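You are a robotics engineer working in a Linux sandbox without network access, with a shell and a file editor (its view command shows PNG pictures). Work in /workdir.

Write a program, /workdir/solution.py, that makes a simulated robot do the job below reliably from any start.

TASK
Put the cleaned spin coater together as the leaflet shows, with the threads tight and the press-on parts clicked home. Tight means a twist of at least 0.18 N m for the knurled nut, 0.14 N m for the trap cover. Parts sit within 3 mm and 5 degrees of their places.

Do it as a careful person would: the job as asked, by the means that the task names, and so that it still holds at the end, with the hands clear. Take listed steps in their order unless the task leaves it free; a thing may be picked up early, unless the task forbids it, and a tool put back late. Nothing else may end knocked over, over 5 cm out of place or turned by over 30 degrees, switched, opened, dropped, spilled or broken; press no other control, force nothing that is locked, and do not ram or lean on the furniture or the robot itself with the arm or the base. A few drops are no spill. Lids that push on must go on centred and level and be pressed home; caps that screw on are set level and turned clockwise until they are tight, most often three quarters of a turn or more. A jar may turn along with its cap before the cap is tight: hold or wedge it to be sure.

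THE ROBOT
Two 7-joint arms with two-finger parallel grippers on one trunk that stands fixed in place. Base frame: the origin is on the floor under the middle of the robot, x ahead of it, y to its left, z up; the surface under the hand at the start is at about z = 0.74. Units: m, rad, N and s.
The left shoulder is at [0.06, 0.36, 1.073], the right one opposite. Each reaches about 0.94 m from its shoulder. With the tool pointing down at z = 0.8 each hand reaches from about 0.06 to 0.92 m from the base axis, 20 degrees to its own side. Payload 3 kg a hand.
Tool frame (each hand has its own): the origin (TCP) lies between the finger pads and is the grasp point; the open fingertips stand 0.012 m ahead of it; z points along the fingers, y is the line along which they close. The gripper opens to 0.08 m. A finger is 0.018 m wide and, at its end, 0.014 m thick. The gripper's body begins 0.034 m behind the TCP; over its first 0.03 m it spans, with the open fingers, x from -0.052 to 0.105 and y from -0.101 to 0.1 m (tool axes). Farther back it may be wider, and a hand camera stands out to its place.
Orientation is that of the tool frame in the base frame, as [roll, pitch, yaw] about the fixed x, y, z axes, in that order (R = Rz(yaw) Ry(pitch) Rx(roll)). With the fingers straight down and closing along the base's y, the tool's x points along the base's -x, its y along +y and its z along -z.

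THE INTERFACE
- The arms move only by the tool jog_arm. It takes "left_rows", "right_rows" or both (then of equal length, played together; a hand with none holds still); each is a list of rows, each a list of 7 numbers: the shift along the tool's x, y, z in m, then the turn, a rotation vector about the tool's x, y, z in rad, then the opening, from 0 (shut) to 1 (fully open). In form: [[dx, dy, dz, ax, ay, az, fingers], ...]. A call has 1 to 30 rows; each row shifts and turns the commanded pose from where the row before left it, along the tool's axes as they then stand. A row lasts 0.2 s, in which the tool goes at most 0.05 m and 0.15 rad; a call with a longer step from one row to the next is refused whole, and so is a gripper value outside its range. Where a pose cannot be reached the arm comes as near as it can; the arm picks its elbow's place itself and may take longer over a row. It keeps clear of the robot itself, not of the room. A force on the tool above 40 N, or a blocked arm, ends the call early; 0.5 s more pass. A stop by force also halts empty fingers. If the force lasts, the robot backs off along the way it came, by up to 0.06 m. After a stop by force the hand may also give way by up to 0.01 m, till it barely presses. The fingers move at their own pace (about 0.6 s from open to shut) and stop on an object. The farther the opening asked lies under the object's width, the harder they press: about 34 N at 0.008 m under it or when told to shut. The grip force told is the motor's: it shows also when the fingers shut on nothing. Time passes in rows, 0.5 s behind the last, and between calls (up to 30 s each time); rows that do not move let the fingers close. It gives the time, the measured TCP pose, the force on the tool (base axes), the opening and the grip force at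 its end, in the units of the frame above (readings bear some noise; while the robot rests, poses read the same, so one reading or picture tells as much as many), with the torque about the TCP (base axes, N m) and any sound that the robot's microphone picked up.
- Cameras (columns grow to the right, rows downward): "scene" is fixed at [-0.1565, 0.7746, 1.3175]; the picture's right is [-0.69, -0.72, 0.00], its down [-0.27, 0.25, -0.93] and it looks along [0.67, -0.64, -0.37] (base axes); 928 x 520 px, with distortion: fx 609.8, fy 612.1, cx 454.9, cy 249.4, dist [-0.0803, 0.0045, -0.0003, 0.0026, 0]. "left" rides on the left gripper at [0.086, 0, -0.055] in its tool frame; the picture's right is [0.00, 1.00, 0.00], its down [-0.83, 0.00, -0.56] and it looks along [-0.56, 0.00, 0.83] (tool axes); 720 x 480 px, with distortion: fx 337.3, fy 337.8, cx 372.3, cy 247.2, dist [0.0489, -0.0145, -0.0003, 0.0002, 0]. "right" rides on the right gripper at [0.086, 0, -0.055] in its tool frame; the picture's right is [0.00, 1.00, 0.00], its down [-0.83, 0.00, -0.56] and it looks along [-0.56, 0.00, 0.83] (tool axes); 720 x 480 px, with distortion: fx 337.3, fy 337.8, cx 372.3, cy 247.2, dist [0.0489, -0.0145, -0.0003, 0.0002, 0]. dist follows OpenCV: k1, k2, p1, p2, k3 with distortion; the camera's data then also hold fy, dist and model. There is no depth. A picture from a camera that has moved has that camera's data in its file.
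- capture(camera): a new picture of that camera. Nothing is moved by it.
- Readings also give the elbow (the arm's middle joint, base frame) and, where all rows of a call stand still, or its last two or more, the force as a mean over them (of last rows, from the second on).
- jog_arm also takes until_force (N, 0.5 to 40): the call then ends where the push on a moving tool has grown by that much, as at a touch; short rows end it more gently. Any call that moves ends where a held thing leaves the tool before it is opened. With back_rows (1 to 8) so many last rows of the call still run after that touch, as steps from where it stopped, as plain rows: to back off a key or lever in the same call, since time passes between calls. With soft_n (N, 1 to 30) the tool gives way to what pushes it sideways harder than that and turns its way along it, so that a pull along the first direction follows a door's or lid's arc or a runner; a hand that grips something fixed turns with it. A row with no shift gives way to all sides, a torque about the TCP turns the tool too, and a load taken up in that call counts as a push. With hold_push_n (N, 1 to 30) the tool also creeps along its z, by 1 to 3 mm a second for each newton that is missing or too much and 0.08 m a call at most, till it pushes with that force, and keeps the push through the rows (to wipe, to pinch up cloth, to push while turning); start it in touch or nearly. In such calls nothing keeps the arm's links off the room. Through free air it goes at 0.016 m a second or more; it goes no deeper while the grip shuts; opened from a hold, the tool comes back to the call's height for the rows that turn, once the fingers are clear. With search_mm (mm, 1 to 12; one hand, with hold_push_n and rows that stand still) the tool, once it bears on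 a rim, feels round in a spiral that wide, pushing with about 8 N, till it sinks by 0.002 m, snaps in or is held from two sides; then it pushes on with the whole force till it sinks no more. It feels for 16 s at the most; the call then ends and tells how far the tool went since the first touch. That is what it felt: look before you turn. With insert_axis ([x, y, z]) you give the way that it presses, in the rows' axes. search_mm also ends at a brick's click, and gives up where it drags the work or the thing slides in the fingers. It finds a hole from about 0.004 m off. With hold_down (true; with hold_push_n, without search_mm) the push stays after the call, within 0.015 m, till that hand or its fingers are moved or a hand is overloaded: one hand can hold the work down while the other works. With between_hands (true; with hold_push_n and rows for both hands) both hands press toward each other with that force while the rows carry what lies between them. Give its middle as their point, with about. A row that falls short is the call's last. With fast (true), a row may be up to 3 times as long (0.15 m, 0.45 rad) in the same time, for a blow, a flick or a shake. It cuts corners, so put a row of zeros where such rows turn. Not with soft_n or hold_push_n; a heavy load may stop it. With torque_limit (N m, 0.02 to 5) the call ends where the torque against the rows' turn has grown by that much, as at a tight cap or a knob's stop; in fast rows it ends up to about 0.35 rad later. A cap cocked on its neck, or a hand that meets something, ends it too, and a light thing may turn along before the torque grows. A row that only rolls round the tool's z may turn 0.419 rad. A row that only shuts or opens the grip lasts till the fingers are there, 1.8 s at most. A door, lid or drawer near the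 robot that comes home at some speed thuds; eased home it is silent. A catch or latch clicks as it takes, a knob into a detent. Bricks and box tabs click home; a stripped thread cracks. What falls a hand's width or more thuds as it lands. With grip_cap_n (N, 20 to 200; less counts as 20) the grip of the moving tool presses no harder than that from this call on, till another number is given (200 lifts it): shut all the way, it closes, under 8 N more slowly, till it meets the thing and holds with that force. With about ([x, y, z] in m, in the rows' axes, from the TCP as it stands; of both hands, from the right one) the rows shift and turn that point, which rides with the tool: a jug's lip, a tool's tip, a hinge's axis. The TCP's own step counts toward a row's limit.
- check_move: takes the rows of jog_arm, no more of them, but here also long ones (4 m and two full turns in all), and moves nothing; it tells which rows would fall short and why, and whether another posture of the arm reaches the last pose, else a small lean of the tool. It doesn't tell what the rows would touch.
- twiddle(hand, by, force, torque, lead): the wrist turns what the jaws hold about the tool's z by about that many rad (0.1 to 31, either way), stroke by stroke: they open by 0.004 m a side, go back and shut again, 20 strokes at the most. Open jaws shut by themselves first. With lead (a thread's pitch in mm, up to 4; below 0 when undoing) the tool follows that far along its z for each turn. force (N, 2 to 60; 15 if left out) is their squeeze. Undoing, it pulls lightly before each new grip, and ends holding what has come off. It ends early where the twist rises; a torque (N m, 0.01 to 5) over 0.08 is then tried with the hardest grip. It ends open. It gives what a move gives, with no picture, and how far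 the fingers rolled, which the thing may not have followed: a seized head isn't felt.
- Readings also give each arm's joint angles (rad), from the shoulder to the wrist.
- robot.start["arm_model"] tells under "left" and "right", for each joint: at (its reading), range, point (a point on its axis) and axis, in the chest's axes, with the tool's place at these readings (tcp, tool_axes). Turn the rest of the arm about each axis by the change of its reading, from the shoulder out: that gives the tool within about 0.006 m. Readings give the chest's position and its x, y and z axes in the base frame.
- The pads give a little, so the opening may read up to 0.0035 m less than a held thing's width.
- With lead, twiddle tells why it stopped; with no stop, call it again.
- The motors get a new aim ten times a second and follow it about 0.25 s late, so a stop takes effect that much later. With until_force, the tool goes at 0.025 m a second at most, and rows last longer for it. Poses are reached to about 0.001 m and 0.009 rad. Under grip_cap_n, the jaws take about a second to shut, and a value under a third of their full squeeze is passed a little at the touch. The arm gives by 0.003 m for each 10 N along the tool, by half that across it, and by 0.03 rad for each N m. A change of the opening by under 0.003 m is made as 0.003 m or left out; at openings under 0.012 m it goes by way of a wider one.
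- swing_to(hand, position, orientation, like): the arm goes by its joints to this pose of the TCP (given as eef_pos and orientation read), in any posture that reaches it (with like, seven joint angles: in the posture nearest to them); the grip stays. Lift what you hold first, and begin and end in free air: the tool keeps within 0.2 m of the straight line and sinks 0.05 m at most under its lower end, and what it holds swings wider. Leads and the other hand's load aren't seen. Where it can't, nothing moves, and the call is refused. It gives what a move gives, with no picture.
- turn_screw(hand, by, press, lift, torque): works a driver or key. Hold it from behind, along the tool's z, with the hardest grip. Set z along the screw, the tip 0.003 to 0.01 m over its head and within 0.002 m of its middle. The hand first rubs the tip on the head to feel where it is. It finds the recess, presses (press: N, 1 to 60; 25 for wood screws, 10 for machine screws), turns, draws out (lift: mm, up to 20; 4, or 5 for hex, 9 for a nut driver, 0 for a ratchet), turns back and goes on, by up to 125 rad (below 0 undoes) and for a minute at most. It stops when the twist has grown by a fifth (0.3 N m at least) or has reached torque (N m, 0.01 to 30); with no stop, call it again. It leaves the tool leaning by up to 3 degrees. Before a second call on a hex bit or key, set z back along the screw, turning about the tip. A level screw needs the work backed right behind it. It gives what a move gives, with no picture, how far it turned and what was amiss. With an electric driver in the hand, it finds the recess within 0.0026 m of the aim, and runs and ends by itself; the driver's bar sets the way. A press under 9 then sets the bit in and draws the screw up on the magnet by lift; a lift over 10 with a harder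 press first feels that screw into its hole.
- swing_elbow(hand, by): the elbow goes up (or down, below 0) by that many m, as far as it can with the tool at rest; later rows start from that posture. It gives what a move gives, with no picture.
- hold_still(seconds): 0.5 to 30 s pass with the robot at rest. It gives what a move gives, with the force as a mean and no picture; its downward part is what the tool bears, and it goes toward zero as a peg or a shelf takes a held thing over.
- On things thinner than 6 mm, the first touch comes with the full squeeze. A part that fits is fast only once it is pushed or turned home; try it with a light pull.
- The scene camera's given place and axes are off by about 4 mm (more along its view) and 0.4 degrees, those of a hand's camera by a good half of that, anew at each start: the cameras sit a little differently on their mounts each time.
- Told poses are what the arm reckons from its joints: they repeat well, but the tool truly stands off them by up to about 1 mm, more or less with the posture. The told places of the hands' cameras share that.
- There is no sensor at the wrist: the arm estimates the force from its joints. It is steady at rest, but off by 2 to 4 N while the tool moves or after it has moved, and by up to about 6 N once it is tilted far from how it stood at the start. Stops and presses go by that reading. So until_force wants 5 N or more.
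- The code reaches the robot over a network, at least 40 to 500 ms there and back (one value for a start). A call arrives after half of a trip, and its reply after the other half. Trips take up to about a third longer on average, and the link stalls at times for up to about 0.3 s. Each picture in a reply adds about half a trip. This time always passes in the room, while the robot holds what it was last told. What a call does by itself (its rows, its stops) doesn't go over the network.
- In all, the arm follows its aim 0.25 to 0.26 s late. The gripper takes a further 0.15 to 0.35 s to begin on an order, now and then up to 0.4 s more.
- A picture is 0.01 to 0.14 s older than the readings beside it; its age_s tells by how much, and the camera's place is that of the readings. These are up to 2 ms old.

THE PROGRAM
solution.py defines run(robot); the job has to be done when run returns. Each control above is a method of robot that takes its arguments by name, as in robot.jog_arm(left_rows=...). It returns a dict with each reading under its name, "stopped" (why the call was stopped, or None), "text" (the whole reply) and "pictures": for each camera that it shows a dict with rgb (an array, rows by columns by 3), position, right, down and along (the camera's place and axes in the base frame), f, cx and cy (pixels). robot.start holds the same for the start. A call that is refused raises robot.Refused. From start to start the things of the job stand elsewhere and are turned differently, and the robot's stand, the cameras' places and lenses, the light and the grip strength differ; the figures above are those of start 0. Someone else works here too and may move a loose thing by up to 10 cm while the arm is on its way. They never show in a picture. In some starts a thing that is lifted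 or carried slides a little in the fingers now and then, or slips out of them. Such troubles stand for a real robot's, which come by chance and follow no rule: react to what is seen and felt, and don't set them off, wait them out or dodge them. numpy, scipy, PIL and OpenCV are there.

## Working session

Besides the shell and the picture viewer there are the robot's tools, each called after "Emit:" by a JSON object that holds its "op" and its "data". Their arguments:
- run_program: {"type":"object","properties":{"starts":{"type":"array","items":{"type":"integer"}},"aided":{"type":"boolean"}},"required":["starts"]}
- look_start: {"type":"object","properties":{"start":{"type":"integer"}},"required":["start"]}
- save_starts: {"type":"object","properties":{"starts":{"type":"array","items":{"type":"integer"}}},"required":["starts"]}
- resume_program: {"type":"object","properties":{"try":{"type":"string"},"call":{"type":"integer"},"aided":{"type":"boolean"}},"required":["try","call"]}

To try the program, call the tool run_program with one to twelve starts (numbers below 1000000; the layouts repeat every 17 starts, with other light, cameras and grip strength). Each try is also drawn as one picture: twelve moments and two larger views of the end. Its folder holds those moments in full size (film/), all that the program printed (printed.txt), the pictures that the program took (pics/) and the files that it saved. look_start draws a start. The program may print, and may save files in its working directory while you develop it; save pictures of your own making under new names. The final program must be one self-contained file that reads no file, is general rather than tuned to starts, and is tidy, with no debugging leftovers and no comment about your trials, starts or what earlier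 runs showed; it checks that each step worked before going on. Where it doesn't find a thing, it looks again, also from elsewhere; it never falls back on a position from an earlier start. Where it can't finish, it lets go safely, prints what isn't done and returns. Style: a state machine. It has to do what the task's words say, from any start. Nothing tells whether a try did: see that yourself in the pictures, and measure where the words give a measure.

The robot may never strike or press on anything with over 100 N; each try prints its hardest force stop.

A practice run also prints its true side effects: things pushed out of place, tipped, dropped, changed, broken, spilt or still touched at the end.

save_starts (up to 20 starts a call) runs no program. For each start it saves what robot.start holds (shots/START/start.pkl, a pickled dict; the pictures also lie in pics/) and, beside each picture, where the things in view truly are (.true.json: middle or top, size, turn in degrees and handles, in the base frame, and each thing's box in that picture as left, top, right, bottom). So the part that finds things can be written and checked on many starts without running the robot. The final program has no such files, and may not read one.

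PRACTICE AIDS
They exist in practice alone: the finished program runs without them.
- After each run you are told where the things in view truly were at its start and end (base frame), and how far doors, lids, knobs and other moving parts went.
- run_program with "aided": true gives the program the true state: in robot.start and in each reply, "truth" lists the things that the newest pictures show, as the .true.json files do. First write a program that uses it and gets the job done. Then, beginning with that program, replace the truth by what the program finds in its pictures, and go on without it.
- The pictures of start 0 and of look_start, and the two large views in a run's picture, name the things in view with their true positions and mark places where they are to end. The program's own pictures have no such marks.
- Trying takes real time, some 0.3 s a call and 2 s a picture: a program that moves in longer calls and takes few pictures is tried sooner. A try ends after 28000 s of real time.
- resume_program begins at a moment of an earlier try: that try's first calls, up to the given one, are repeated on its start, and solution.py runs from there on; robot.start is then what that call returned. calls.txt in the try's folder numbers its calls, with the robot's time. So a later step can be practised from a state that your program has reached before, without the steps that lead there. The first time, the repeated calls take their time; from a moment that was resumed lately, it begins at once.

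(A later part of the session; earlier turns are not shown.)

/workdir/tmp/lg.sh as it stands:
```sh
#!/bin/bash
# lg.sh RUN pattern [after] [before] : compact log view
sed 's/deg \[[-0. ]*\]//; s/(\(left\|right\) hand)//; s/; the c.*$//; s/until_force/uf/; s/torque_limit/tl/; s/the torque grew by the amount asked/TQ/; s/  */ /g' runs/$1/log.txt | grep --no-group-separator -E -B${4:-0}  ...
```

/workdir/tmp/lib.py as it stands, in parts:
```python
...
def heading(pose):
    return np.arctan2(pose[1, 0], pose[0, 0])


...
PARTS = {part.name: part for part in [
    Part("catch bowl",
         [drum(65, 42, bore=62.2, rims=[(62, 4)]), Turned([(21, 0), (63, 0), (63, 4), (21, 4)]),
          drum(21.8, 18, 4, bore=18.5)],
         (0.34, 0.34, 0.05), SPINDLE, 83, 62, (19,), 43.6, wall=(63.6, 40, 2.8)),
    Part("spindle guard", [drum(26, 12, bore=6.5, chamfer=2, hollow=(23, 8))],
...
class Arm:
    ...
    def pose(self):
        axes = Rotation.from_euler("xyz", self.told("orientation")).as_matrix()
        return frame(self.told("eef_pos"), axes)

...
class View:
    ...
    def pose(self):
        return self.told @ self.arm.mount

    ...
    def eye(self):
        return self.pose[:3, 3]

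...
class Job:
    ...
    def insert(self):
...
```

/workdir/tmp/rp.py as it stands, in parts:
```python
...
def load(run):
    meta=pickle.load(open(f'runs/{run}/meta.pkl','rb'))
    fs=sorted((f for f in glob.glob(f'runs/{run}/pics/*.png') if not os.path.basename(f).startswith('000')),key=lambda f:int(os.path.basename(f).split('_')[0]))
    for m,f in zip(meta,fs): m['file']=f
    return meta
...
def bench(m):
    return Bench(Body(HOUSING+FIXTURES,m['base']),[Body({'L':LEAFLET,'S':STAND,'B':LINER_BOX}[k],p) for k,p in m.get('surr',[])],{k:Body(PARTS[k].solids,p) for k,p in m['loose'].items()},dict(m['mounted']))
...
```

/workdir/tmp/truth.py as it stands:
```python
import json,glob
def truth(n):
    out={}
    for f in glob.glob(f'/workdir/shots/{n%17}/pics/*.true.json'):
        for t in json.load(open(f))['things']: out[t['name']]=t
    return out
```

```bash
cd /workdir && sed -n 290,600p src/h_job.py; cat devsrc/log.py; cat devsrc/x3.py
```

```text
            motion, share = settle(views, [self.held], [hand_body(giver.pose, giver.opening)],
                                   freedom(1, 1, 1, pitch=1), freedom(2, 2, 2), giver.pose)
            if share > FAINT:
                self.hold = inverse(giver.pose) @ motion @ self.held.pose
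            taker.move(back(self.held.pose @ inverse(hold), distance), step=0.02)
        taker.close_in(self.held.pose @ inverse(hold))
        taker.shut()
        if not taker.grips(plan.width):
            raise Setback("the second hand did not get it")
        giver.open(self.plan.width + RELEASE)
        self.arm, self.plan, self.hold = taker, plan, hold
        giver.move(back(giver.pose, 0.09), step=0.02)
        self.park(giver)
        return State.BRING

    def bring(self):
        arm, part, bench = self.arm, self.part, self.bench
        self.check_grip()
        self.way = self.planner.placing(arm, part, self.hold, self.plan.width, self.plan.target)
        if self.way is None:
            raise Setback("there is no way to put it in as it is held")
        self.planner.travel(arm, self.way.poses[-1], self.way.posture,
                            Body(part.solids, self.hold).skin, part.name)
        view = arm.look()
        if self.has_slid(view):
            return State.BRING
        if self.plan.target.final:
            self.check_base(view, [self.held])
            if part.host:
                host, share = self.refit(bench.on_base(part.host), [view],
                                         [self.held, *bench.assembly(part.host)], span=4)
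                if share > SEEN:
                    bench.mounted[part.host] = inverse(bench.base.pose) @ host.pose
        return State.INSERT

    def check_grip(self):
        if not self.arm.grips(self.plan.width):
            raise Setback("it has slipped out")

    def has_slid(self, view):
        """Whether the part has slid or swung in the fingers; if so, takes over how it lies now.

        The more a guess supposes, the better the picture has to bear it out.
        """
        across, _, along = self.hold[:3, 2]
        crosswise = abs(along) < 0.65
        pivot = view.tool @ frame(rotation=turn((0, 0 if crosswise else np.arctan(across / along), 0)))
        guesses = [(0.0, freedom(y=1, z=0.5), None),
                   (0.08, freedom(0.3 + crosswise, 0.5, 2, pitch=0.3), freedom(4 * crosswise, z=10)),
                   (0.19, freedom(0.3 + crosswise, 0.5, 2, pitch=2), freedom(4 * crosswise, z=10, pitch=16))]
        fits = [settle([view], [self.held], [], spreads, spans, pivot) for _, spreads, spans in guesses]
        best = np.argmax([share - handicap for (_, share), (handicap, _, _) in zip(fits, guesses)])
        if best:
            self.hold = inverse(view.tool) @ fits[best][0] @ view.tool @ self.hold
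        return bool(best)

    # ---- Putting it in its place

    def insert(self):
        arm, part, target = self.arm, self.part, self.plan.target
        goal = self.way.poses[0] @ self.hold
        if target.final:
            home = self.bench.goal(part)
            goal = upright(*home[:3, 3], heading(home if part.offsets else goal))
        tool = goal @ inverse(self.hold)
        arm.move(self.way.poses[1], shifted(tool, (target.depth + 0.025) * UP), step=0.02)
        for height in (0.012, 0.004):
            arm.move(shifted(arm.pose, (goal - self.held.pose)[:3, 3] + (target.depth + height) * UP))
        if not target.final:
            arm.feel(-0.016 * UP)
            return State.RELEASE
        arm.heard = ""
        for attempt in range(4):
            if attempt > (self.foot < part.mouth - 20):
                arm.search(10)
            arm.feel((part.rests - 7 - self.foot) * MM * UP, 14 if attempt else 8, step=2.5 * MM)
            self.check_grip()
            doubt = np.clip((part.mouth - part.rests) / 3, 1.7, 5 if attempt > 1 else 1.7)
            if self.foot < part.rests + doubt:
                if part.clicks:
                    arm.press(28, (part.rests - part.seat + 2) * MM)
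                aside = (self.bench.base.pose @ part.home - self.held.pose)[:3, 3] * (1, 1, 0)
                if part.host and np.linalg.norm(aside) > 1.2 * MM:
                    arm.feel(aside, step=MM)
                return State.RELEASE
        raise Setback("it does not go in")

    def release(self):
        arm, part = self.arm, self.part
        self.bench.loose[part.name] = self.held
        self.hold = None
        arm.open(self.plan.width + RELEASE)
        arm.move(back(arm.pose, 0.045), step=0.02)
        return State.PRESS if self.plan.target.final and part.clicks and "snap" not in arm.heard else State.INSPECT

    def press(self):
        arm, part = self.arm, self.part
        top = np.r_[self.bench.loose[part.name].pose[:2, 3], TABLE + part.rests * MM + part.height]
        fingers = carry(arm.pose, finger_points(0))
        tips = fingers[fingers[:, 2] < fingers[:, 2].min() + 1.5 * MM].mean(0)
        away, shift = arm.pose, top + 0.01 * UP - tips
        raised, above = shifted(away, max(shift[2], 0) * UP), shifted(away, shift)
        arm.shut()
        arm.move(raised, above, step=0.02)
        arm.feel(-0.02 * UP)
        arm.press(33, 0.01)
        arm.move(above, raised, away, step=0.02)
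        arm.open(self.plan.width + RELEASE)
        if "snap" not in arm.heard:
            raise Setback("it does not click home")
        return State.INSPECT

    def inspect(self):
        arm, part, bench = self.arm, self.part, self.bench
        left = bench.loose[part.name]
        if not self.plan.target.final:
            bench.loose[part.name] = left.moved(frame((TABLE - left.ground[2]) * UP))
            return State.SURVEY if self.failed else State.CHOOSE
        height = TABLE + (part.rests if part.pitch else part.seat) * MM
        left, views = Body(part.solids, upright(*left.pose[:2, 3], height, heading(left.pose))), []
        for lookout in [None, *self.planner.lookouts(arm, left.centre + 0.11 * UP)[:3]]:
            if lookout:
                self.planner.travel(arm, *lookout)
            views.append(arm.look())
            self.refit_base(views, [left])
            body, share = self.refit(left, views[-2:], bench.assembly(), span=5 if lookout else 3)
            off = np.linalg.norm((body.pose - bench.base.pose @ part.home)[:2, 3])
            if share > SEEN and off < 3 * MM:
                break
        if share < SEEN:
            raise Setback("it does not show in its place")
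        if off > 3 * MM and not part.clicks and self.setbacks[part.name] < 2:
            self.note("it sits off its place")
            bench.loose[part.name] = body
            return State.CHOOSE
        del bench.loose[part.name]
        bench.mounted[part.name] = inverse(bench.base.pose) @ body.pose
        if part.pitch:
            self.unscrewed = 2 * np.pi * (part.rests - part.seat) / part.pitch
        else:
            self.steps.pop(0)
        return State.CHOOSE

    def screw(self):
        part, bench = self.part, self.bench
        offers = [(*strokes, arm) for arm in self.arms
                  if (strokes := self.planner.strokes(arm, part, bench.goal(part)))]
        if not offers:
            raise Setback("there is no room to turn it")
        first, posture, longest, arm = max(offers, key=lambda offer: offer[2] + 0.5 * (offer[3] is self.arm))
        self.take_turn(arm).ask_opening(part.width * MM + SLACK)
        self.planner.travel(arm, back(first, STANDOFF), posture)
        self.check_base(arm.look())
        self.unscrewed = max(self.unscrewed, 0)
        first[:3, 3] = bench.goal(part)[:3, 3] + part.grips[0] * MM * UP
        stops = 0
        while stops < (2 if self.unscrewed < 1 else 4):
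            if self.unscrewed < -8:
                raise Setback("it does not get tight")
            stops = stops + 1 if self.stroke(first, longest) else stops * (self.unscrewed < 0)
        if self.unscrewed > 5:
            raise Setback("it binds before it is down")
        arm.move(back(arm.pose, 0.045), step=0.02)
        bench.mounted[part.name][2, 3] = part.home[2, 3]
        self.steps.pop(0)
        return State.CHOOSE

    def stroke(self, first, longest):
        """Takes the threaded part anew and turns it on, slowly near the end; tells whether it stopped.

        The twist asked for is well over the one needed, for its reading is rough. It is
        lowered where the count of turns shows that the fingers slip.
        """
        arm, part = self.arm, self.part
        tool = shifted(first, max(self.unscrewed, 0) / (2 * np.pi) * part.pitch * MM * UP)
        if arm.pose[2, 3] > tool[2, 3] + 0.01:
            arm.close_in(tool)
        arm.move(tool)
        arm.shut()
        if not arm.grips(part.width * MM):
            raise Setback("the fingers did not close on it")
        angle, pace = (self.unscrewed - 2, 0.4) if self.unscrewed > 3 else (max(self.unscrewed, 0) + 0.7, 0.06)
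        limit = float(np.interp(self.unscrewed, (-5, -2), (part.tight + 0.08, 0.4)))
        stopped, turned = arm.roll(min(angle, longest, 30 * pace), pace, torque_limit=limit)
        self.unscrewed -= turned
        arm.open(part.width * MM + SLACK)
        arm.roll(-max(turned, 0.01))
        return bool(stopped)

    # ---- Setbacks, and the end

    def recover(self):
        arm, part, failures = self.arm, self.part, self.setbacks[self.part.name]
        self.withdraw(self.planner.other(arm), 0.09)
        self.park(self.planner.other(arm))
        if self.hold is not None and arm.grips(self.plan.width):
            if self.failed is State.INSERT:
                arm.nudge(shifted(arm.pose, max(part.mouth + 30 - self.foot, 10) * MM * UP))
            if self.way is None or failures % 3 == 0:
                self.plan.target = self.planner.setting_down(arm, part, self.hold, self.plan.width) or self.plan.target
            return State.BRING if self.plan.target else State.OFFER
        if self.hold is not None:
            self.note_drop()
        self.withdraw(arm, 0.04)
        if failures >= MOST_SETBACKS:
            return State.FINISH
        return State.INSPECT if self.failed is State.RELEASE else State.SURVEY

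    def note_drop(self):
        """Takes the part that has slipped out to be straight below: where it was, in its place or on the table."""
        held, part, bench = self.held, self.part, self.bench
        if np.linalg.norm((held.pose - bench.loose[part.name].pose)[:2, 3]) > 0.01:
            home = np.linalg.norm((held.pose - bench.goal(part))[:2, 3]) < 0.01
            bench.loose[part.name] = held.moved(frame((TABLE + home * part.rests * MM - held.ground[2]) * UP))
        self.hold = None

    def finish(self):
        if self.hold is not None:
            self.arm.feel((TABLE - 5 * MM - self.held.ground[2]) * UP)
            self.withdraw(self.arm, 0.04)
        self.park(self.arm)
        return State.DONE

    def withdraw(self, arm, distance):
        """Opens the fingers and draws them out from among things."""
        if arm.asked == 0:
            arm.open(arm.opening + SLACK)
        if not self.is_parked(arm):
            arm.nudge(back(arm.pose, distance))

    def take_turn(self, arm):
        """Makes this the arm at work, with the other one out of its way."""
        if arm is not self.arm:
            self.park(self.arm)
            self.arm = arm
        return arm

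    def park(self, arm):
        if not self.is_parked(arm):
            self.planner.travel(arm, park_pose(arm.side))
        arm.open(FULL_OPENING)

    @staticmethod
    def is_parked(arm):
        return np.abs(arm.pose - park_pose(arm.side)).max() < 0.02


def run(robot):
    Job(robot).run()


# ================= DEV ONLY =================
import time as _time, pickle as _pickle, traceback as _tb, sys as _sys, copy as _copy
np.set_printoptions(suppress=True, precision=1, linewidth=200)
_J = {}
def _L(*a):
    with open('log.txt', 'a') as f: print(*a, file=f)
def _clock():
    return max(a.reading.get('clock', 0) for a in _J['j'].arms)
_settle = settle
def settle(views, bodies, others, spreads, spans=None, pivot=None):
    m, s = _settle(views, bodies, others, spreads, spans, pivot)
    who = _sys._getframe(1).f_code.co_name
    if who not in ('examine', 'find_resting'):
        p = frame(bodies[0].centre) if pivot is None else pivot
        d = inverse(p) @ m @ p
        n = sum(len(x.points) for x in sights_of(views, [b.moved(m) for b in bodies], others))
        _L('    fit', who, 'd', d[:3, 3] * 1e3, 'deg', np.degrees(turn_vector(d[:3, :3])), 'sup %.2f n %d' % (s, n))
    return m, s
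_play = Arm.play
def _p(self, rows, **o):
    h0 = len(self.heard); r = _play(self, rows, **o); j = _J['j']; hd = self.heard[h0:]
    if o or r or hd:
        extra = ''
        if j.hold is not None and j.bench.base is not None:
            extra = 'foot %.1f off %s' % (j.foot, ((j.held.pose - j.bench.goal(j.part))[:2, 3] * 1e3))
        _L('    play', {k: v for k, v in o.items() if k != 'insert_axis'}, len(rows), extra, 'F', self.told('ft_force'), 'Mz %.2f' % self.told('torque')[2],
           'op %.1f' % (self.opening * 1e3), hd, (r or '')[:90].replace('stopped in ', '').replace('the force on the tool changed by as much as was asked', 'TOUCH'), '%.1f' % j.unscrewed if 'torque_limit' in o else '')
    return r
Arm.play = _p
_call = Arm.call
def _cl(self, control, **a):
    _J['calls'] = _J.get('calls', 0) + 1
    return _call(self, control, **a)
Arm.call = _cl
_fr = find_resting
def find_resting(views, part, spot, others, span):
    b, m = _fr(views, part, spot, others, span)
    if b is not None and (_J.get('state') == 'seek' or m > .15): _L('    rest', part.name, b.centre * 1e3, 'tilt %.0f like %.2f' % (np.degrees(angle_between(b.pose[:3, 2], UP)), m))
    return b, m
_check = Arm.check
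def _c(self, stopped, goal):
    e = np.linalg.norm((self.pose - goal)[:3, 3]); a = np.linalg.norm(turn_vector(self.pose[:3, :3].T @ goal[:3, :3]))
    if e > .003 or a > .02: _L('    MOVE ERR %.1f mm %.0f mrad' % (e * 1e3, a * 1e3), _sys._getframe(1).f_code.co_name, self.told('joint angles'), self.reading['text'][:400].replace('\n', ' ') if e > .008 else '')
    _check(self, stopped, goal)
Arm.check = _c
_swing = Arm.swing
def _sw(self, goal, posture):
    t = _clock(); q = self.told('joint angles'); h0 = len(self.heard)
    try: _swing(self, goal, posture)
    finally:
        d = np.abs(self.told('joint angles') - posture).max()
        if d > .3 or self.heard[h0:]: _L('    swing', 'dt %.1f dq %.1f off %.2f' % (_clock() - t, np.abs(q - posture).max(), d), q, self.told('joint angles'), posture, self.heard[h0:])
Arm.swing = _sw
_nt = Job.note
def _n2(self, s):
    _L('  !!NOTE', self.part.name if self.steps else '', _J['state'], s); return _nt(self, s)
Job.note = _n2
_look = Arm.look
def _lk(self):
    v = _look(self); j = _J['j']; _J['pics'] = _J.get('pics', 0) + 1
    _J.setdefault('meta', []).append(dict(n=_J['pics'], state=_J['state'], part=j.part.name if j.steps else None, tool=self.pose, opening=self.opening, hand=self.hand, mount=self.mount.copy(),
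        hold=j.hold, base=j.bench.base and j.bench.base.pose, mounted=_copy.deepcopy(j.bench.mounted), loose={k: b.pose for k, b in j.bench.loose.items()}, truth=self.reading.get('truth'), surr=[({id(LEAFLET): 'L', id(STAND): 'S', id(LINER_BOX): 'B'}[id(b.solids)], b.pose) for b in j.bench.surroundings]))
    tr = self.reading.get('truth')
    if tr and j.steps and _J['state'] not in ('survey', 'calibrate', 'seek'):
        tr = tr['things'] if isinstance(tr, dict) else tr
        t = [x for x in tr if x['name'] == {'lid': 'coater lid'}.get(j.part.name, j.part.name)]
        if t and j.hold is not None:
            sk = j.held; c = carry(sk.pose, (lambda q: (q.min(0) + q.max(0)) / 2)(Body(sk.solids, np.eye(4)).skin))
            _L('    truth-held', (np.array(t[0]['centre']) - c) * 1e3, 'tilt', t[0].get('tilt'))
    return v
Arm.look = _lk
def _wrap(name):
    f = getattr(Job, name)
    def g(self):
        _J['j'] = self; _J['state'] = name; t = _time.time()
        _L('%s %s t=%.0f call=%d pic=%d' % (name.upper(), self.part.name if self.steps else '', _clock(), _J.get('calls', 0), _J.get('pics', 0)))
        try: r = f(self)
        except (Setback, self.robot.Refused) as e: raise
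        except Exception: _L(_tb.format_exc()); _pickle.dump(_J.get('meta'), open('meta.pkl', 'wb')); raise
        if name == 'choose' and r is State.APPROACH:
            p = self.plan; _L('    plan', p.arm.hand, 'tilt %.0f' % np.degrees(np.arcsin(p.pick.poses[0][2, 0])), 'room %.1f' % (p.pick.room * 1e3), self.part.name, 'final', p.target and p.target.final, 'q', p.pick.posture, 'cpu %.0f' % (_time.time() - t))
        if name in ('grasp', 'take'): _L('    hold', self.hold[:3, 3] * 1e3, 'op %.1f' % (self.arm.opening * 1e3), 'gf', self.arm.told('gripper_force'))
        if name == 'choose' and r is State.SHOVE: _L('    shove', self.push.arm.hand, self.push.shift * 1e3, 'op', self.push.opening * 1e3, 'room %.1f' % (self.push.way.room * 1e3))
        if name == 'offer': _L('    meet', self.way.poses[0][:3, 3] * 1e3, self.way.poses[0][:3, 2] * 10, self.handover.pick.poses[0][:3, 2] * 10, 'final', self.handover.target.final, 'cpu %.0f' % (_time.time() - t))
        if name == 'bring': _L('    room %.1f' % (self.way.room * 1e3), 'q', self.arm.told('joint angles'), 'planned', self.way.posture)
        if name == 'inspect' and self.bench.mounted:
            k = list(self.bench.mounted)[-1]; _L('    mounted', k, (self.bench.mounted[k] - PARTS[k].home)[:3, 3] * 1e3, '%.1f' % np.degrees(heading(self.bench.mounted[k])) if PARTS[k].offsets else '')
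        if name == 'calibrate':
            for a in self.arms: _L('    mount', a.hand, a.mount[:3, 3] * 1e3, turn_vector(a.mount[:3, :3]) * 1e3)
        if name == 'find':
            import resource; _L('    rss', resource.getrusage(0).ru_maxrss // 1024, 'cpu %.0f' % _time.process_time())
            _L('    missing', [p.name for p in self.steps if p.name not in self.bench.loose], len(self.bench.surroundings), 'base', self.bench.base.pose[:3, 3] * 1e3, '%.1f' % np.degrees(heading(self.bench.base.pose)))
        if name in ('finish', 'recover', 'choose'): _pickle.dump(_J.get('meta'), open('meta.pkl', 'wb'))
        return r
    setattr(Job, name, g)
for _s in State:
    if _s is not State.DONE: _wrap(_s.name.lower())
_pr = Arm.press
def _prs(self, force, depth):
    pl = self.play
    def play(rows, **o):
        r = pl(rows, **o); _L('      press', np.array(rows[0][:3]) * 1e3, 'z %.1f' % (self.pose[2, 3] * 1e3), 'F', self.told('ft_force'), self.heard); return r
    self.play = play
    try: _pr(self, force, depth)
    finally: del self.play
Arm.press = _prs

# practice harness: lets go of some parts on the way (to rehearse the recovery), presses only with the fingertips, skips screwing
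MOST_SETBACKS = 4
_swx = Arm.swing
def _sx(self, goal, posture):
    j = _J['j']
    if _J['state'] == 'bring' and j.hold is not None and j.part.name in _J['drop']:
        _J['drop'].remove(j.part.name); rng = _J['rng']
        q = self.told('joint angles'); d = np.linalg.norm((goal - self.pose)[:3, 3]); f = min(rng.uniform(.06, .3) / d, .95)
        rows = self.rows(self.linkage.poses(np.linspace(q, q + f * (posture - q), 4)[1:]), .045)
        if len(rows) > 4: self.play(rows[:-4])
        self.asked = min(self.opening + .02, .08); self.play(rows[-4:]); self.play([np.zeros(6)])
        _L('    DROP', j.part.name, self.pose[:3, 3] * 1e3, 'foot %.0f' % j.foot)
        self.move(shifted(self.pose, .03 * UP)); self.shut(); raise Setback('practice drop')
    _swx(self, goal, posture)
Arm.swing = _sx
_prx = Arm.press
Arm.press = lambda self, force, depth: _prx(self, force, depth) if _J['state'] == 'press' or not _J['thumb'] else None
def _scr(self):
    self.steps.pop(0); return State.CHOOSE
Job.screw = _scr
_fin = Job.finish
def _fi(self):
    _fin(self)
    if not self.steps: return State.DONE
    self.hold = None; gone = {self.steps[0].name}
    if gone & {'post sleeve', 'dispense arm'}: gone |= {'dispense arm', 'knurled nut'}
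    for p in self.steps:
        if p.host in gone: gone.add(p.name)
    print('SKIPPED', self.steps[0].name); _L('  !!SKIP', gone); self.steps = [p for p in self.steps if p.name not in gone]
    if self.steps: self.part = self.steps[0]
    return State.CHOOSE if self.steps else State.DONE
Job.finish = _fi
def run(robot):
    rng = _J['rng'] = np.random.default_rng(int(np.asarray(robot.start['pictures']['left']['rgb']).sum()))
    big = ['catch bowl', 'splash ring', 'lid']
    _J['drop'] = set(rng.choice(big, 2, replace=False)) | set(rng.choice([n for n in PARTS if n not in big], 6, replace=False))
    _J['thumb'] = rng.random() < .6; _L('harness', _J['drop'], _J['thumb'])
    Job(robot).run()
```

```bash
cd /workdir; cat tmp/rp.py tmp/t2.py tmp/w.py tmp/v.py; ls tries | tail -8
```

```text
from dev import *
def load(run):
    meta=pickle.load(open(f'runs/{run}/meta.pkl','rb'))
    fs=sorted((f for f in glob.glob(f'runs/{run}/pics/*.png') if not os.path.basename(f).startswith('000')),key=lambda f:int(os.path.basename(f).split('_')[0]))
    for m,f in zip(meta,fs): m['file']=f
    return meta
def view(m,mount=None):
    p=json.load(open(m['file'][:-4]+'.json')); p['rgb']=cv2.imread(m['file'])[:,:,::-1]
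    a=FA(); a.mount=m['mount'] if mount is None else mount; a.opening=m['opening']; a.pose=m['tool']; v=View(p,a); v.name=os.path.basename(m['file']); return v
def bench(m):
    return Bench(Body(HOUSING+FIXTURES,m['base']),[Body({'L':LEAFLET,'S':STAND,'B':LINER_BOX}[k],p) for k,p in m.get('surr',[])],{k:Body(PARTS[k].solids,p) for k,p in m['loose'].items()},dict(m['mounted']))
def dd(motion,pivot):
    d=inverse(pivot)@motion@pivot; return np.r_[d[:3,3]*1e3,np.degrees(turn_vector(d[:3,:3]))].round(1)
from rp import *
import p1,sys
def job(run,k):
    M=load(run); m=M[k-1]; b,arms,pl=p1.setup(3); j=p1.setup.job; nb=bench(m)
    b.base,b.surroundings,b.loose,b.mounted=nb.base,nb.surroundings,nb.loose,nb.mounted
    j.steps=[p for p in j.steps if p.name not in b.mounted]
    for a in arms:
        P=m['tool'] if a.hand==m['hand'] else park_pose(a.side); (q,),_=a.postures([P])
        a.reading.update({a.hand+'_eef_pos':P[:3,3],a.hand+'_orientation':roll_pitch_yaw(P),a.hand+'_joint angles':q,a.hand+'_opening':m['opening'] if a.hand==m['hand'] else .08})
        if a.hand==m['hand']: j.arm=a
    return j,M
if __name__=='__main__':
    j,M=job('022_start71',220); pl=j.planner; arm=j.arm; part=PARTS['speed knob']; hold=inverse(arm.pose)@j.bench.loose[part.name].pose
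    w=pl.placing(arm,part,hold,part.width*MM,j.bench.target(part)); print(w.room,w.posture,w.poses[:,:3,3],pl.overreach(j.steps))
    for h in (0,.01,.03,.06,.09):
        print(h,arm.postures([shifted(w.poses[-1],h*UP)],[w.posture]))
    j,M=job('022_start36',243); pl=j.planner; part=PARTS['syringe head']; body=j.bench.loose.get(part.name)
    if body is None: j,M=job('022_start36',243); print('no body'); body=Body(part.solids,[m for m in M if m['n']>242 and part.name in m['loose']][0]['loose'][part.name]); j.bench.loose[part.name]=body
    print(body.centre,np.degrees(angle_between(body.pose[:3,2],UP)),[np.degrees(angle_between(s[:3,2],UP)) for s in part.stances])
    print(len(toppled_holds(part,squared(body.pose),False)),len(list(pl.grasps(part,body))),pl.can_take(part,TIGHT),pl.can_take(part,SCANT))
    for shift,shove,after in pl.slides()[1::2]: print(shift,after.overreach(j.steps),after.can_take(part,COMFORTABLE),bool(pl.shoving(shift,shove)))
# w.py RUN a b x y z [k] : crops around a world point in the k nearest views
from rp import *
import sys
run=sys.argv[1]; meta=load(run); a,b=int(sys.argv[2]),int(sys.argv[3]); P=np.array(list(map(float,sys.argv[4:7]))); k=int(sys.argv[7]) if len(sys.argv)>7 else 4; R=float(sys.argv[8]) if len(sys.argv)>8 else .035
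vs=[view(m) for m in meta[a-1:b]]; vs=sorted((v for v in vs if v.shows(P[None])[0]),key=lambda v:np.linalg.norm(v.eye-P))[:k]
sheet([crop(v,v.project(P+R*np.array([[1,0,0],[-1,0,0],[0,1,0],[0,-1,0]])),220,v.name) for v in vs],k)
# v.py RUN n1,n2,.. cols width : contact sheet of raw pics by number
from rp import *
import sys
run=sys.argv[1]; meta=load(run); ims=[]
for n in sys.argv[2].split(','):
    im=cv2.imread(meta[int(n)-1]['file']); w=int(sys.argv[4]); im=cv2.resize(im,(w,w*2//3),interpolation=cv2.INTER_AREA); cv2.putText(im,n+' '+meta[int(n)-1]['state'],(5,15),0,.5,(0,255,255)); ims.append(im)
c=int(sys.argv[3]); ims+=[ims[0]*0]*(-len(ims)%c)
cv2.imwrite('tmp/a.png',np.vstack([np.hstack(ims[i:i+c]) for i in range(0,len(ims),c)]))ls: cannot access 'tries': No such file or directory
```

```bash
cd /workdir && cat tmp/dev.py; W=200 tmp/lg.sh 025_start4 "fingers' way" 1 6 | head -60; cat > tmp/k1.py <<'E'
from rp import *
import sys
run,k=sys.argv[1],int(sys.argv[2])
M=load(run); m=M[k-1]; b=bench(m)
print(m['state'],m['part'],m['tool'].round(3),m['opening'])
for s,p in m['surr']: print(s,p[:3,3].round(3),np.degrees(heading(p)))
print(b.loose[m['part']].pose[:3,3])
t=m['truth']; t=t['things'] if isinstance(t,dict) else t
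for x in t: print(x)
E
python3 tmp/k1.py 025_start4 276 | cut -c1-330
```

```text
from lib import *
import lib,json,glob,os,time,pickle
from truth import truth
np.set_printoptions(suppress=True,precision=2,linewidth=170)
T=.74
_ax=np.array([[0,1,0],[-.827,0,-.562],[-.562,0,.827]]).T
NOM=frame((.086,0,-.055),Rotation.from_matrix(_ax).as_matrix())
class FA:
    def __init__(s,x=np.zeros(6)): s.mount=frame(x[:3],turn(x[3:])); s.opening=.08
A9={"left":FA(np.array([-.16,-.3,-3.35,.8,1.2,-4.6])/1000),"right":FA(np.array([-0.76,2.07,-2.22,-3.33,2.04,-0.17])/1000)}
def V(f,arms=A9,op=.08):
    if ':' in f: r,n=f.split(':'); f=[g for g in glob.glob(f'runs/{r}*/pics/{n}_*.png') if 'scene' not in g][0]
    p=json.load(open(f[:-4]+'.json')); p['rgb']=cv2.imread(f)[:,:,::-1]
    a=arms['left' if 'left' in f else 'right']; a.opening=op
    a.pose=frame(p['position'],Rotation.from_matrix(np.transpose([p['right'],p['down'],p['along']])).as_matrix())@inverse(NOM)
    v=View(p,a); v.name=os.path.basename(f); return v
def crop(v,pts,size=300,text='',pad=8,mask=False):
    m=(pts.min(0)+pts.max(0))/2; hw=(pts.max(0)-pts.min(0)).max()/2+pad; S=size/2/hw
    M=np.array([[-S,0,size/2+S*m[0]],[0,-S,size/2+S*m[1]]])
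    im=cv2.warpAffine(v.image.values,M,(size,size),flags=cv2.INTER_CUBIC); im=((im/np.percentile(im,99)).clip(0,1)**.6*255).astype('u1')[:,:,::-1].copy()
    for u in pts: 
        x,y=np.round(M@np.r_[u,1]).astype(int); im[max(y-1,0):max(y+1,0),max(x-1,0):max(x+1,0)]=(255,0,0) if im[min(max(y,0),size-1),min(max(x,0),size-1)].sum()>200 else (255,255,0)
    cv2.putText(im,text,(2,12),0,.45,(0,0,255),1); return im
def sheet(ims,cols,out='tmp/a.png'):
    while len(ims)%cols: ims.append(ims[0]*0)
    cv2.imwrite(out,np.vstack([np.hstack(ims[i:i+cols]) for i in range(0,len(ims),cols)]))
def lying(x,y,yaw): return upright(x,y,T+.011,yaw)@frame(rotation=turn((0,-np.pi/2,0)))@frame((0,0,-.037))
def rimfit(vb,r,h,at=(0,0),reach=1.5,free='rh'):
    """vb: list of (view, body, others). refit one rim (mm)."""
    p=np.array([r,h,*at],float); idx=['rhxy'.index(c) for c in free]
    for it in range(4):
        A=[];b=[];w=[];n=0
        for v,body,oth in vb:
            S=Sight.__new__(Sight); S.view=v
            P0,Tn=circle(r*MM,np.array([*at,h])*MM); sh=v.shows(carry(body.pose,P0),[body,*oth])
            if sh.sum()<4: continue
            rad=np.cross(Tn,UP)[sh]; S.tangents=Tn[sh]; mk=lambda q:(rad*q[0]+np.array([q[2],q[3],q[1]]))*MM
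            S.points=mk(p); d=np.linalg.norm(carry(body.pose,S.points[0])-v.eye); f,nn,ww=S.matches(body.pose,max(1.2,round(reach*(1 if it<2 else .6)*MM*337/d*4)/4))
            m=((S.trace(body.pose)[0]-f)*nn).sum(1); J=[]
            for i in idx:
                q=p.copy(); q[i]+=.05; S.points=mk(q); J.append((((S.trace(body.pose)[0]-f)*nn).sum(1)-m)/.05)
            A.append(np.transpose(J)); b.append(m); w.append(ww)
        if not A: return None
        A=np.vstack(A); b=np.concatenate(b); w0=np.concatenate(w); st=np.zeros(len(idx))
        for _ in range(8):
            W=w0**2/(1+((b+A@st)/.5)**2); st=-np.linalg.solve(A.T*W@A+.3*np.eye(len(idx)),A.T*W@b)
        p[idx]+=st
    res=b+A@st
    return p,len(b),w0.mean(),np.sqrt((res**2*w0).sum()/w0.sum()),(w0*(abs(res)<.5)).mean()
def rimlist(s):
    if not hasattr(s,'section'): return []
    q=(s.rims[0]-s.origin)/MM; return sorted(set(zip(np.hypot(q[:,0],q[:,1]).round(2),q[:,2].round(2))))
def calib(vs,body,others,arm,spreads=(3e-3,3e-3,0,0,0,.02,3e-3,3e-3,4e-3,5e-3,5e-3,5e-3),reaches=(4,2,1.2)):
    for it in range(2):
        S=[Sight(v,body,others) for v in vs]; p=body.pose
        def place(x,s): 
            return s.view.pose@inverse(frame(x[6:9],turn(x[9:])))@inverse(s.view.pose)@nudged(p,x[:6])
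        x=fit(S,place,np.array(spreads),reaches); arm.mount=arm.mount@frame(x[6:9],turn(x[9:])); body=Body(body.solids,nudged(p,x[:6]))
    return body,np.r_[arm.mount[:3,3],turn_vector(arm.mount[:3,:3])]*1e3
def survey(run,arms=None):
    arms=arms or {'left':FA(),'right':FA()}
    fs=[f for f in sorted(glob.glob(f'runs/{run}/pics/*.png')) if not os.path.basename(f).startswith('000')]
    return [V(f,arms) for f in fs[:18]],arms
def near(vs,p,k=5):
    ok=[v for v in vs if v.shows(p[None])[0]]
    return sorted(ok,key=lambda v:np.linalg.norm(v.eye-p))[:k]
S7=(17,18,20,21,23,25,27,29,30,32)
CHOOSE vent cap t=2130 call=1202 pic=275
 plan left tilt 0 room 7.0 trap cover final True q [ 0.5 1. -0. 1.1 0. 1. -0.4] cpu 1
APPROACH trap cover t=2130 call=1202 pic=275
 fit refit d [-0.5 0.8 0. ] sup 0.64 n 161
GRASP trap cover t=2151 call=1214 pic=276
 play {'uf': 8.0} 6 F [-0.4 -0.5 -1.4] Mz -0.03 op 47.6 row 6 : TOUCH
 !!NOTE trap cover grasp something is in the fingers' way
RECOVER trap cover t=2155 call=1216 pic=276
 plan left tilt 0 room 7.0 trap cover final True q [ 0.5 1. -0. 1.1 0. 1. -0.4] cpu 2
APPROACH trap cover t=2309 call=1305 pic=298
 fit refit d [0.3 0.4 0. ] sup 0.64 n 161
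 fit refit d [-0. -0. 0.] sup 0.46 n 221
GRASP trap cover t=2332 call=1316 pic=299
 play {'uf': 8.0} 6 F [ 0.6 -1. 1.6] Mz 0.06 op 47.6 row 6 : TOUCH
 !!NOTE trap cover grasp something is in the fingers' way
RECOVER trap cover t=2337 call=1318 pic=299
 plan left tilt 0 room 7.0 trap cover final True q [ 0.5 1. -0. 1.1 0. 1. -0.4] cpu 1
APPROACH trap cover t=2498 call=1411 pic=321
 fit refit d [0.1 0.2 0. ] sup 0.66 n 161
 fit refit d [0. 0. 0.] sup 0.48 n 221
GRASP trap cover t=2524 call=1423 pic=322
 play {'uf': 8.0} 7 F [-0.1 -0.5 -0.8] Mz -0.02 op 47.6 row 6 : TOUCH
 !!NOTE trap cover grasp something is in the fingers' way
RECOVER trap cover t=2529 call=1425 pic=322
 plan left tilt 0 room 7.0 trap cover final True q [ 0.5 1. -0. 1.1 0. 1. -0.4] cpu 1
APPROACH trap cover t=2684 call=1516 pic=344
 fit refit d [0. 0.8 0. ] sup 0.66 n 161
 fit refit d [0. 0. 0.] sup 0.48 n 221
GRASP trap cover t=2711 call=1528 pic=345
 play {'uf': 8.0} 7 F [-1.2 -2.5 -0.4] Mz -0.13 op 47.6 row 7 : TOUCH
 !!NOTE trap cover grasp something is in the fingers' way
RECOVER trap cover t=2716 call=1530 pic=345
approach trap cover [[-0.65  0.76 -0.    0.74]
 [ 0.76  0.65 -0.    0.01]
 [-0.   -0.   -1.    0.84]
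 [ 0.    0.    0.    1.  ]] 0.0476
L [ 0.82 -0.14  0.74] -0.03142856471239012
S [ 0.78 -0.17  0.74] 84.06805109337837
B [0.95 0.58 0.74] 91.47813878523459
[0.74 0.01 0.74]
{'name': 'coater base', 'centre': [0.585, 0.091, 0.842], 'size': [0.28, 0.18, 0.204], 'yaw': -90.0, 'tilt': 0, 'foot_top_z': [0.74, 0.943]}
{'name': 'catch bowl', 'centre': [0.586, 0.149, 0.824], 'size': [0.13, 0.13, 0.042], 'yaw': 33.0, 'tilt': 0, 'foot_top_z': [0.803, 0.845]}
{'name': 'spindle guard', 'centre': [0.585, 0.149, 0.821], 'size': [0.052, 0.052, 0.012], 'yaw': -54.0, 'tilt': 0, 'foot_top_z': [0.815, 0.827]}
{'name': 'fragment adapter', 'centre': [0.585, 0.149, 0.857], 'size': [0.058, 0.058, 0.01], 'yaw': -177.0, 'tilt': 0, 'foot_top_z': [0.852, 0.862]}
{'name': 'splash ring', 'centre': [0.585, 0.149, 0.857], 'size': [0.134, 0.134, 0.039], 'yaw': -105.0, 'tilt': 0, 'foot_top_z': [0.838, 0.877]}
{'name': 'coater lid', 'centre': [0.585, 0.149, 0.884], 'size': [0.094, 0.089, 0.027], 'yaw': 167.0, 'tilt': 0, 'foot_top_z': [0.871, 0.898]}
{'name': 'post sleeve', 'centre': [0.422, 0.015, 0.769], 'size': [0.025, 0.024, 0.058], 'yaw': 135.0, 'tilt': 0, 'foot_top_z': [0.74, 0.798]}
{'name': 'dispense arm', 'centre': [0.803, 0.457, 0.748], 'size': [0.133, 0.028, 0.016], 'yaw': 164.0, 'tilt': 0, 'foot_top_z': [0.74, 0.756]}
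{'name': 'syringe filter', 'centre': [0.781, -0.136, 0.766], 'size': [0.03, 0.03, 0.044], 'yaw': -96.0, 'tilt': 0, 'foot_top_z': [0.744, 0.788]}
{'name': 'bronze element', 'centre': [0.67, -0.026, 0.815], 'size': [0.018, 0.017, 0.024], 'yaw': 28.0, 'tilt': 0, 'foot_top_z': [0.803, 0.827]}
{'name': 'waste jar', 'centre': [0.574, -0.019, 0.828], 'size': [0.04, 0.04, 0.05], 'yaw': 133.0, 'tilt': 0, 'foot_top_z': [0.803, 0.853]}
{'name': 'medium chuck', 'centre': [0.448, 0.126, 0.751], 'size': [0.032, 0.032, 0.022], 'yaw': -51.0, 'tilt': 0, 'foot_top_z': [0.74, 0.762]}
{'name': 'small chuck', 'centre': [0.37, -0.199, 0.751], 'size': [0.015, 0.015, 0.022], 'yaw': 50.0, 'tilt': 0, 'foot_top_z': [0.74, 0.762]}
{'name': 'large chuck', 'centre': [0.585, 0.149, 0.847], 'size': [0.05, 0.05, 0.022], 'yaw': 107.0, 'tilt': 0, 'foot_top_z': [0.836, 0.858]}
{'name': 'knurled nut', 'centre': [0.575, -0.138, 0.748], 'size': [0.027, 0.026, 0.016], 'yaw': 111.0, 'tilt': 0, 'foot_top_z': [0.74, 0.756]}
{'name': 'resist syringe', 'centre': [0.558, -0.341, 0.751], 'size': [0.022, 0.022, 0.074], 'yaw': -31.0, 'tilt': 90, 'foot_top_z': [0.74, 0.762]}
```

```bash
cd /workdir && ls runs/025_start4 && sed -n '1213,1218p' runs/025_start4/calls.txt | cut -c1-400; python3 - <<'E'
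import sys; sys.path.insert(0,'tmp')
from rp import *
M=load('025_start4')
for k in (276,277,299,322,345,346):
    m=M[k-1]; t=m['truth']; t=t['things'] if isinstance(t,dict) else t
    print(k,m['state'],m['tool'][:3,3].round(4).tolist(),[ (x['centre'],x['yaw'],x['tilt']) for x in t if x['name'] in('trap cover',)], m['loose'].get('trap cover',np.eye(4))[:3,3].round(4).tolist())
names=set()
for m in M:
    t=m['truth']; t=t['things'] if isinstance(t,dict) else t
    for x in t:
        if x['name'] not in names and x['name'] not in PARTS: names.add(x['name']); print(x)
E
python3 tmp/v.py 025_start4 276,299,322,345 2 600
```

```text
calls.txt
film
film.png
log.txt
meta.pkl
pics
printed.txt
solution.py
1213 2151.3 s jog_arm
1214 2151.6 s capture
1215 2153.3 s jog_arm
1216 2155.4 s jog_arm
1217 2156.4 s jog_arm
1218 2158.8 s jog_arm
276 approach [0.7444, 0.0063, 0.8439] [] [0.7446, 0.0056, 0.74]
277 survey [0.3398, -0.5801, 1.0792] [] [0.7441, 0.0064, 0.74]
299 approach [0.7443, 0.0058, 0.8421] [] [0.7444, 0.0055, 0.7395]
322 approach [0.7438, 0.0064, 0.8425] [] [0.7444, 0.0056, 0.7394]
345 approach [0.7452, 0.0053, 0.8423] [] [0.7445, 0.0053, 0.7396]
346 approach [0.3784, -0.2146, 0.8255] [] [0.7445, 0.0061, 0.7396]
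{'name': 'coater base', 'centre': [0.585, 0.091, 0.842], 'size': [0.28, 0.18, 0.204], 'yaw': -90.0, 'tilt': 0, 'foot_top_z': [0.74, 0.943]}
{'name': 'coater lid', 'centre': [0.591, 0.567, 0.753], 'size': [0.094, 0.089, 0.027], 'yaw': -155.0, 'tilt': 0, 'foot_top_z': [0.74, 0.767]}
```

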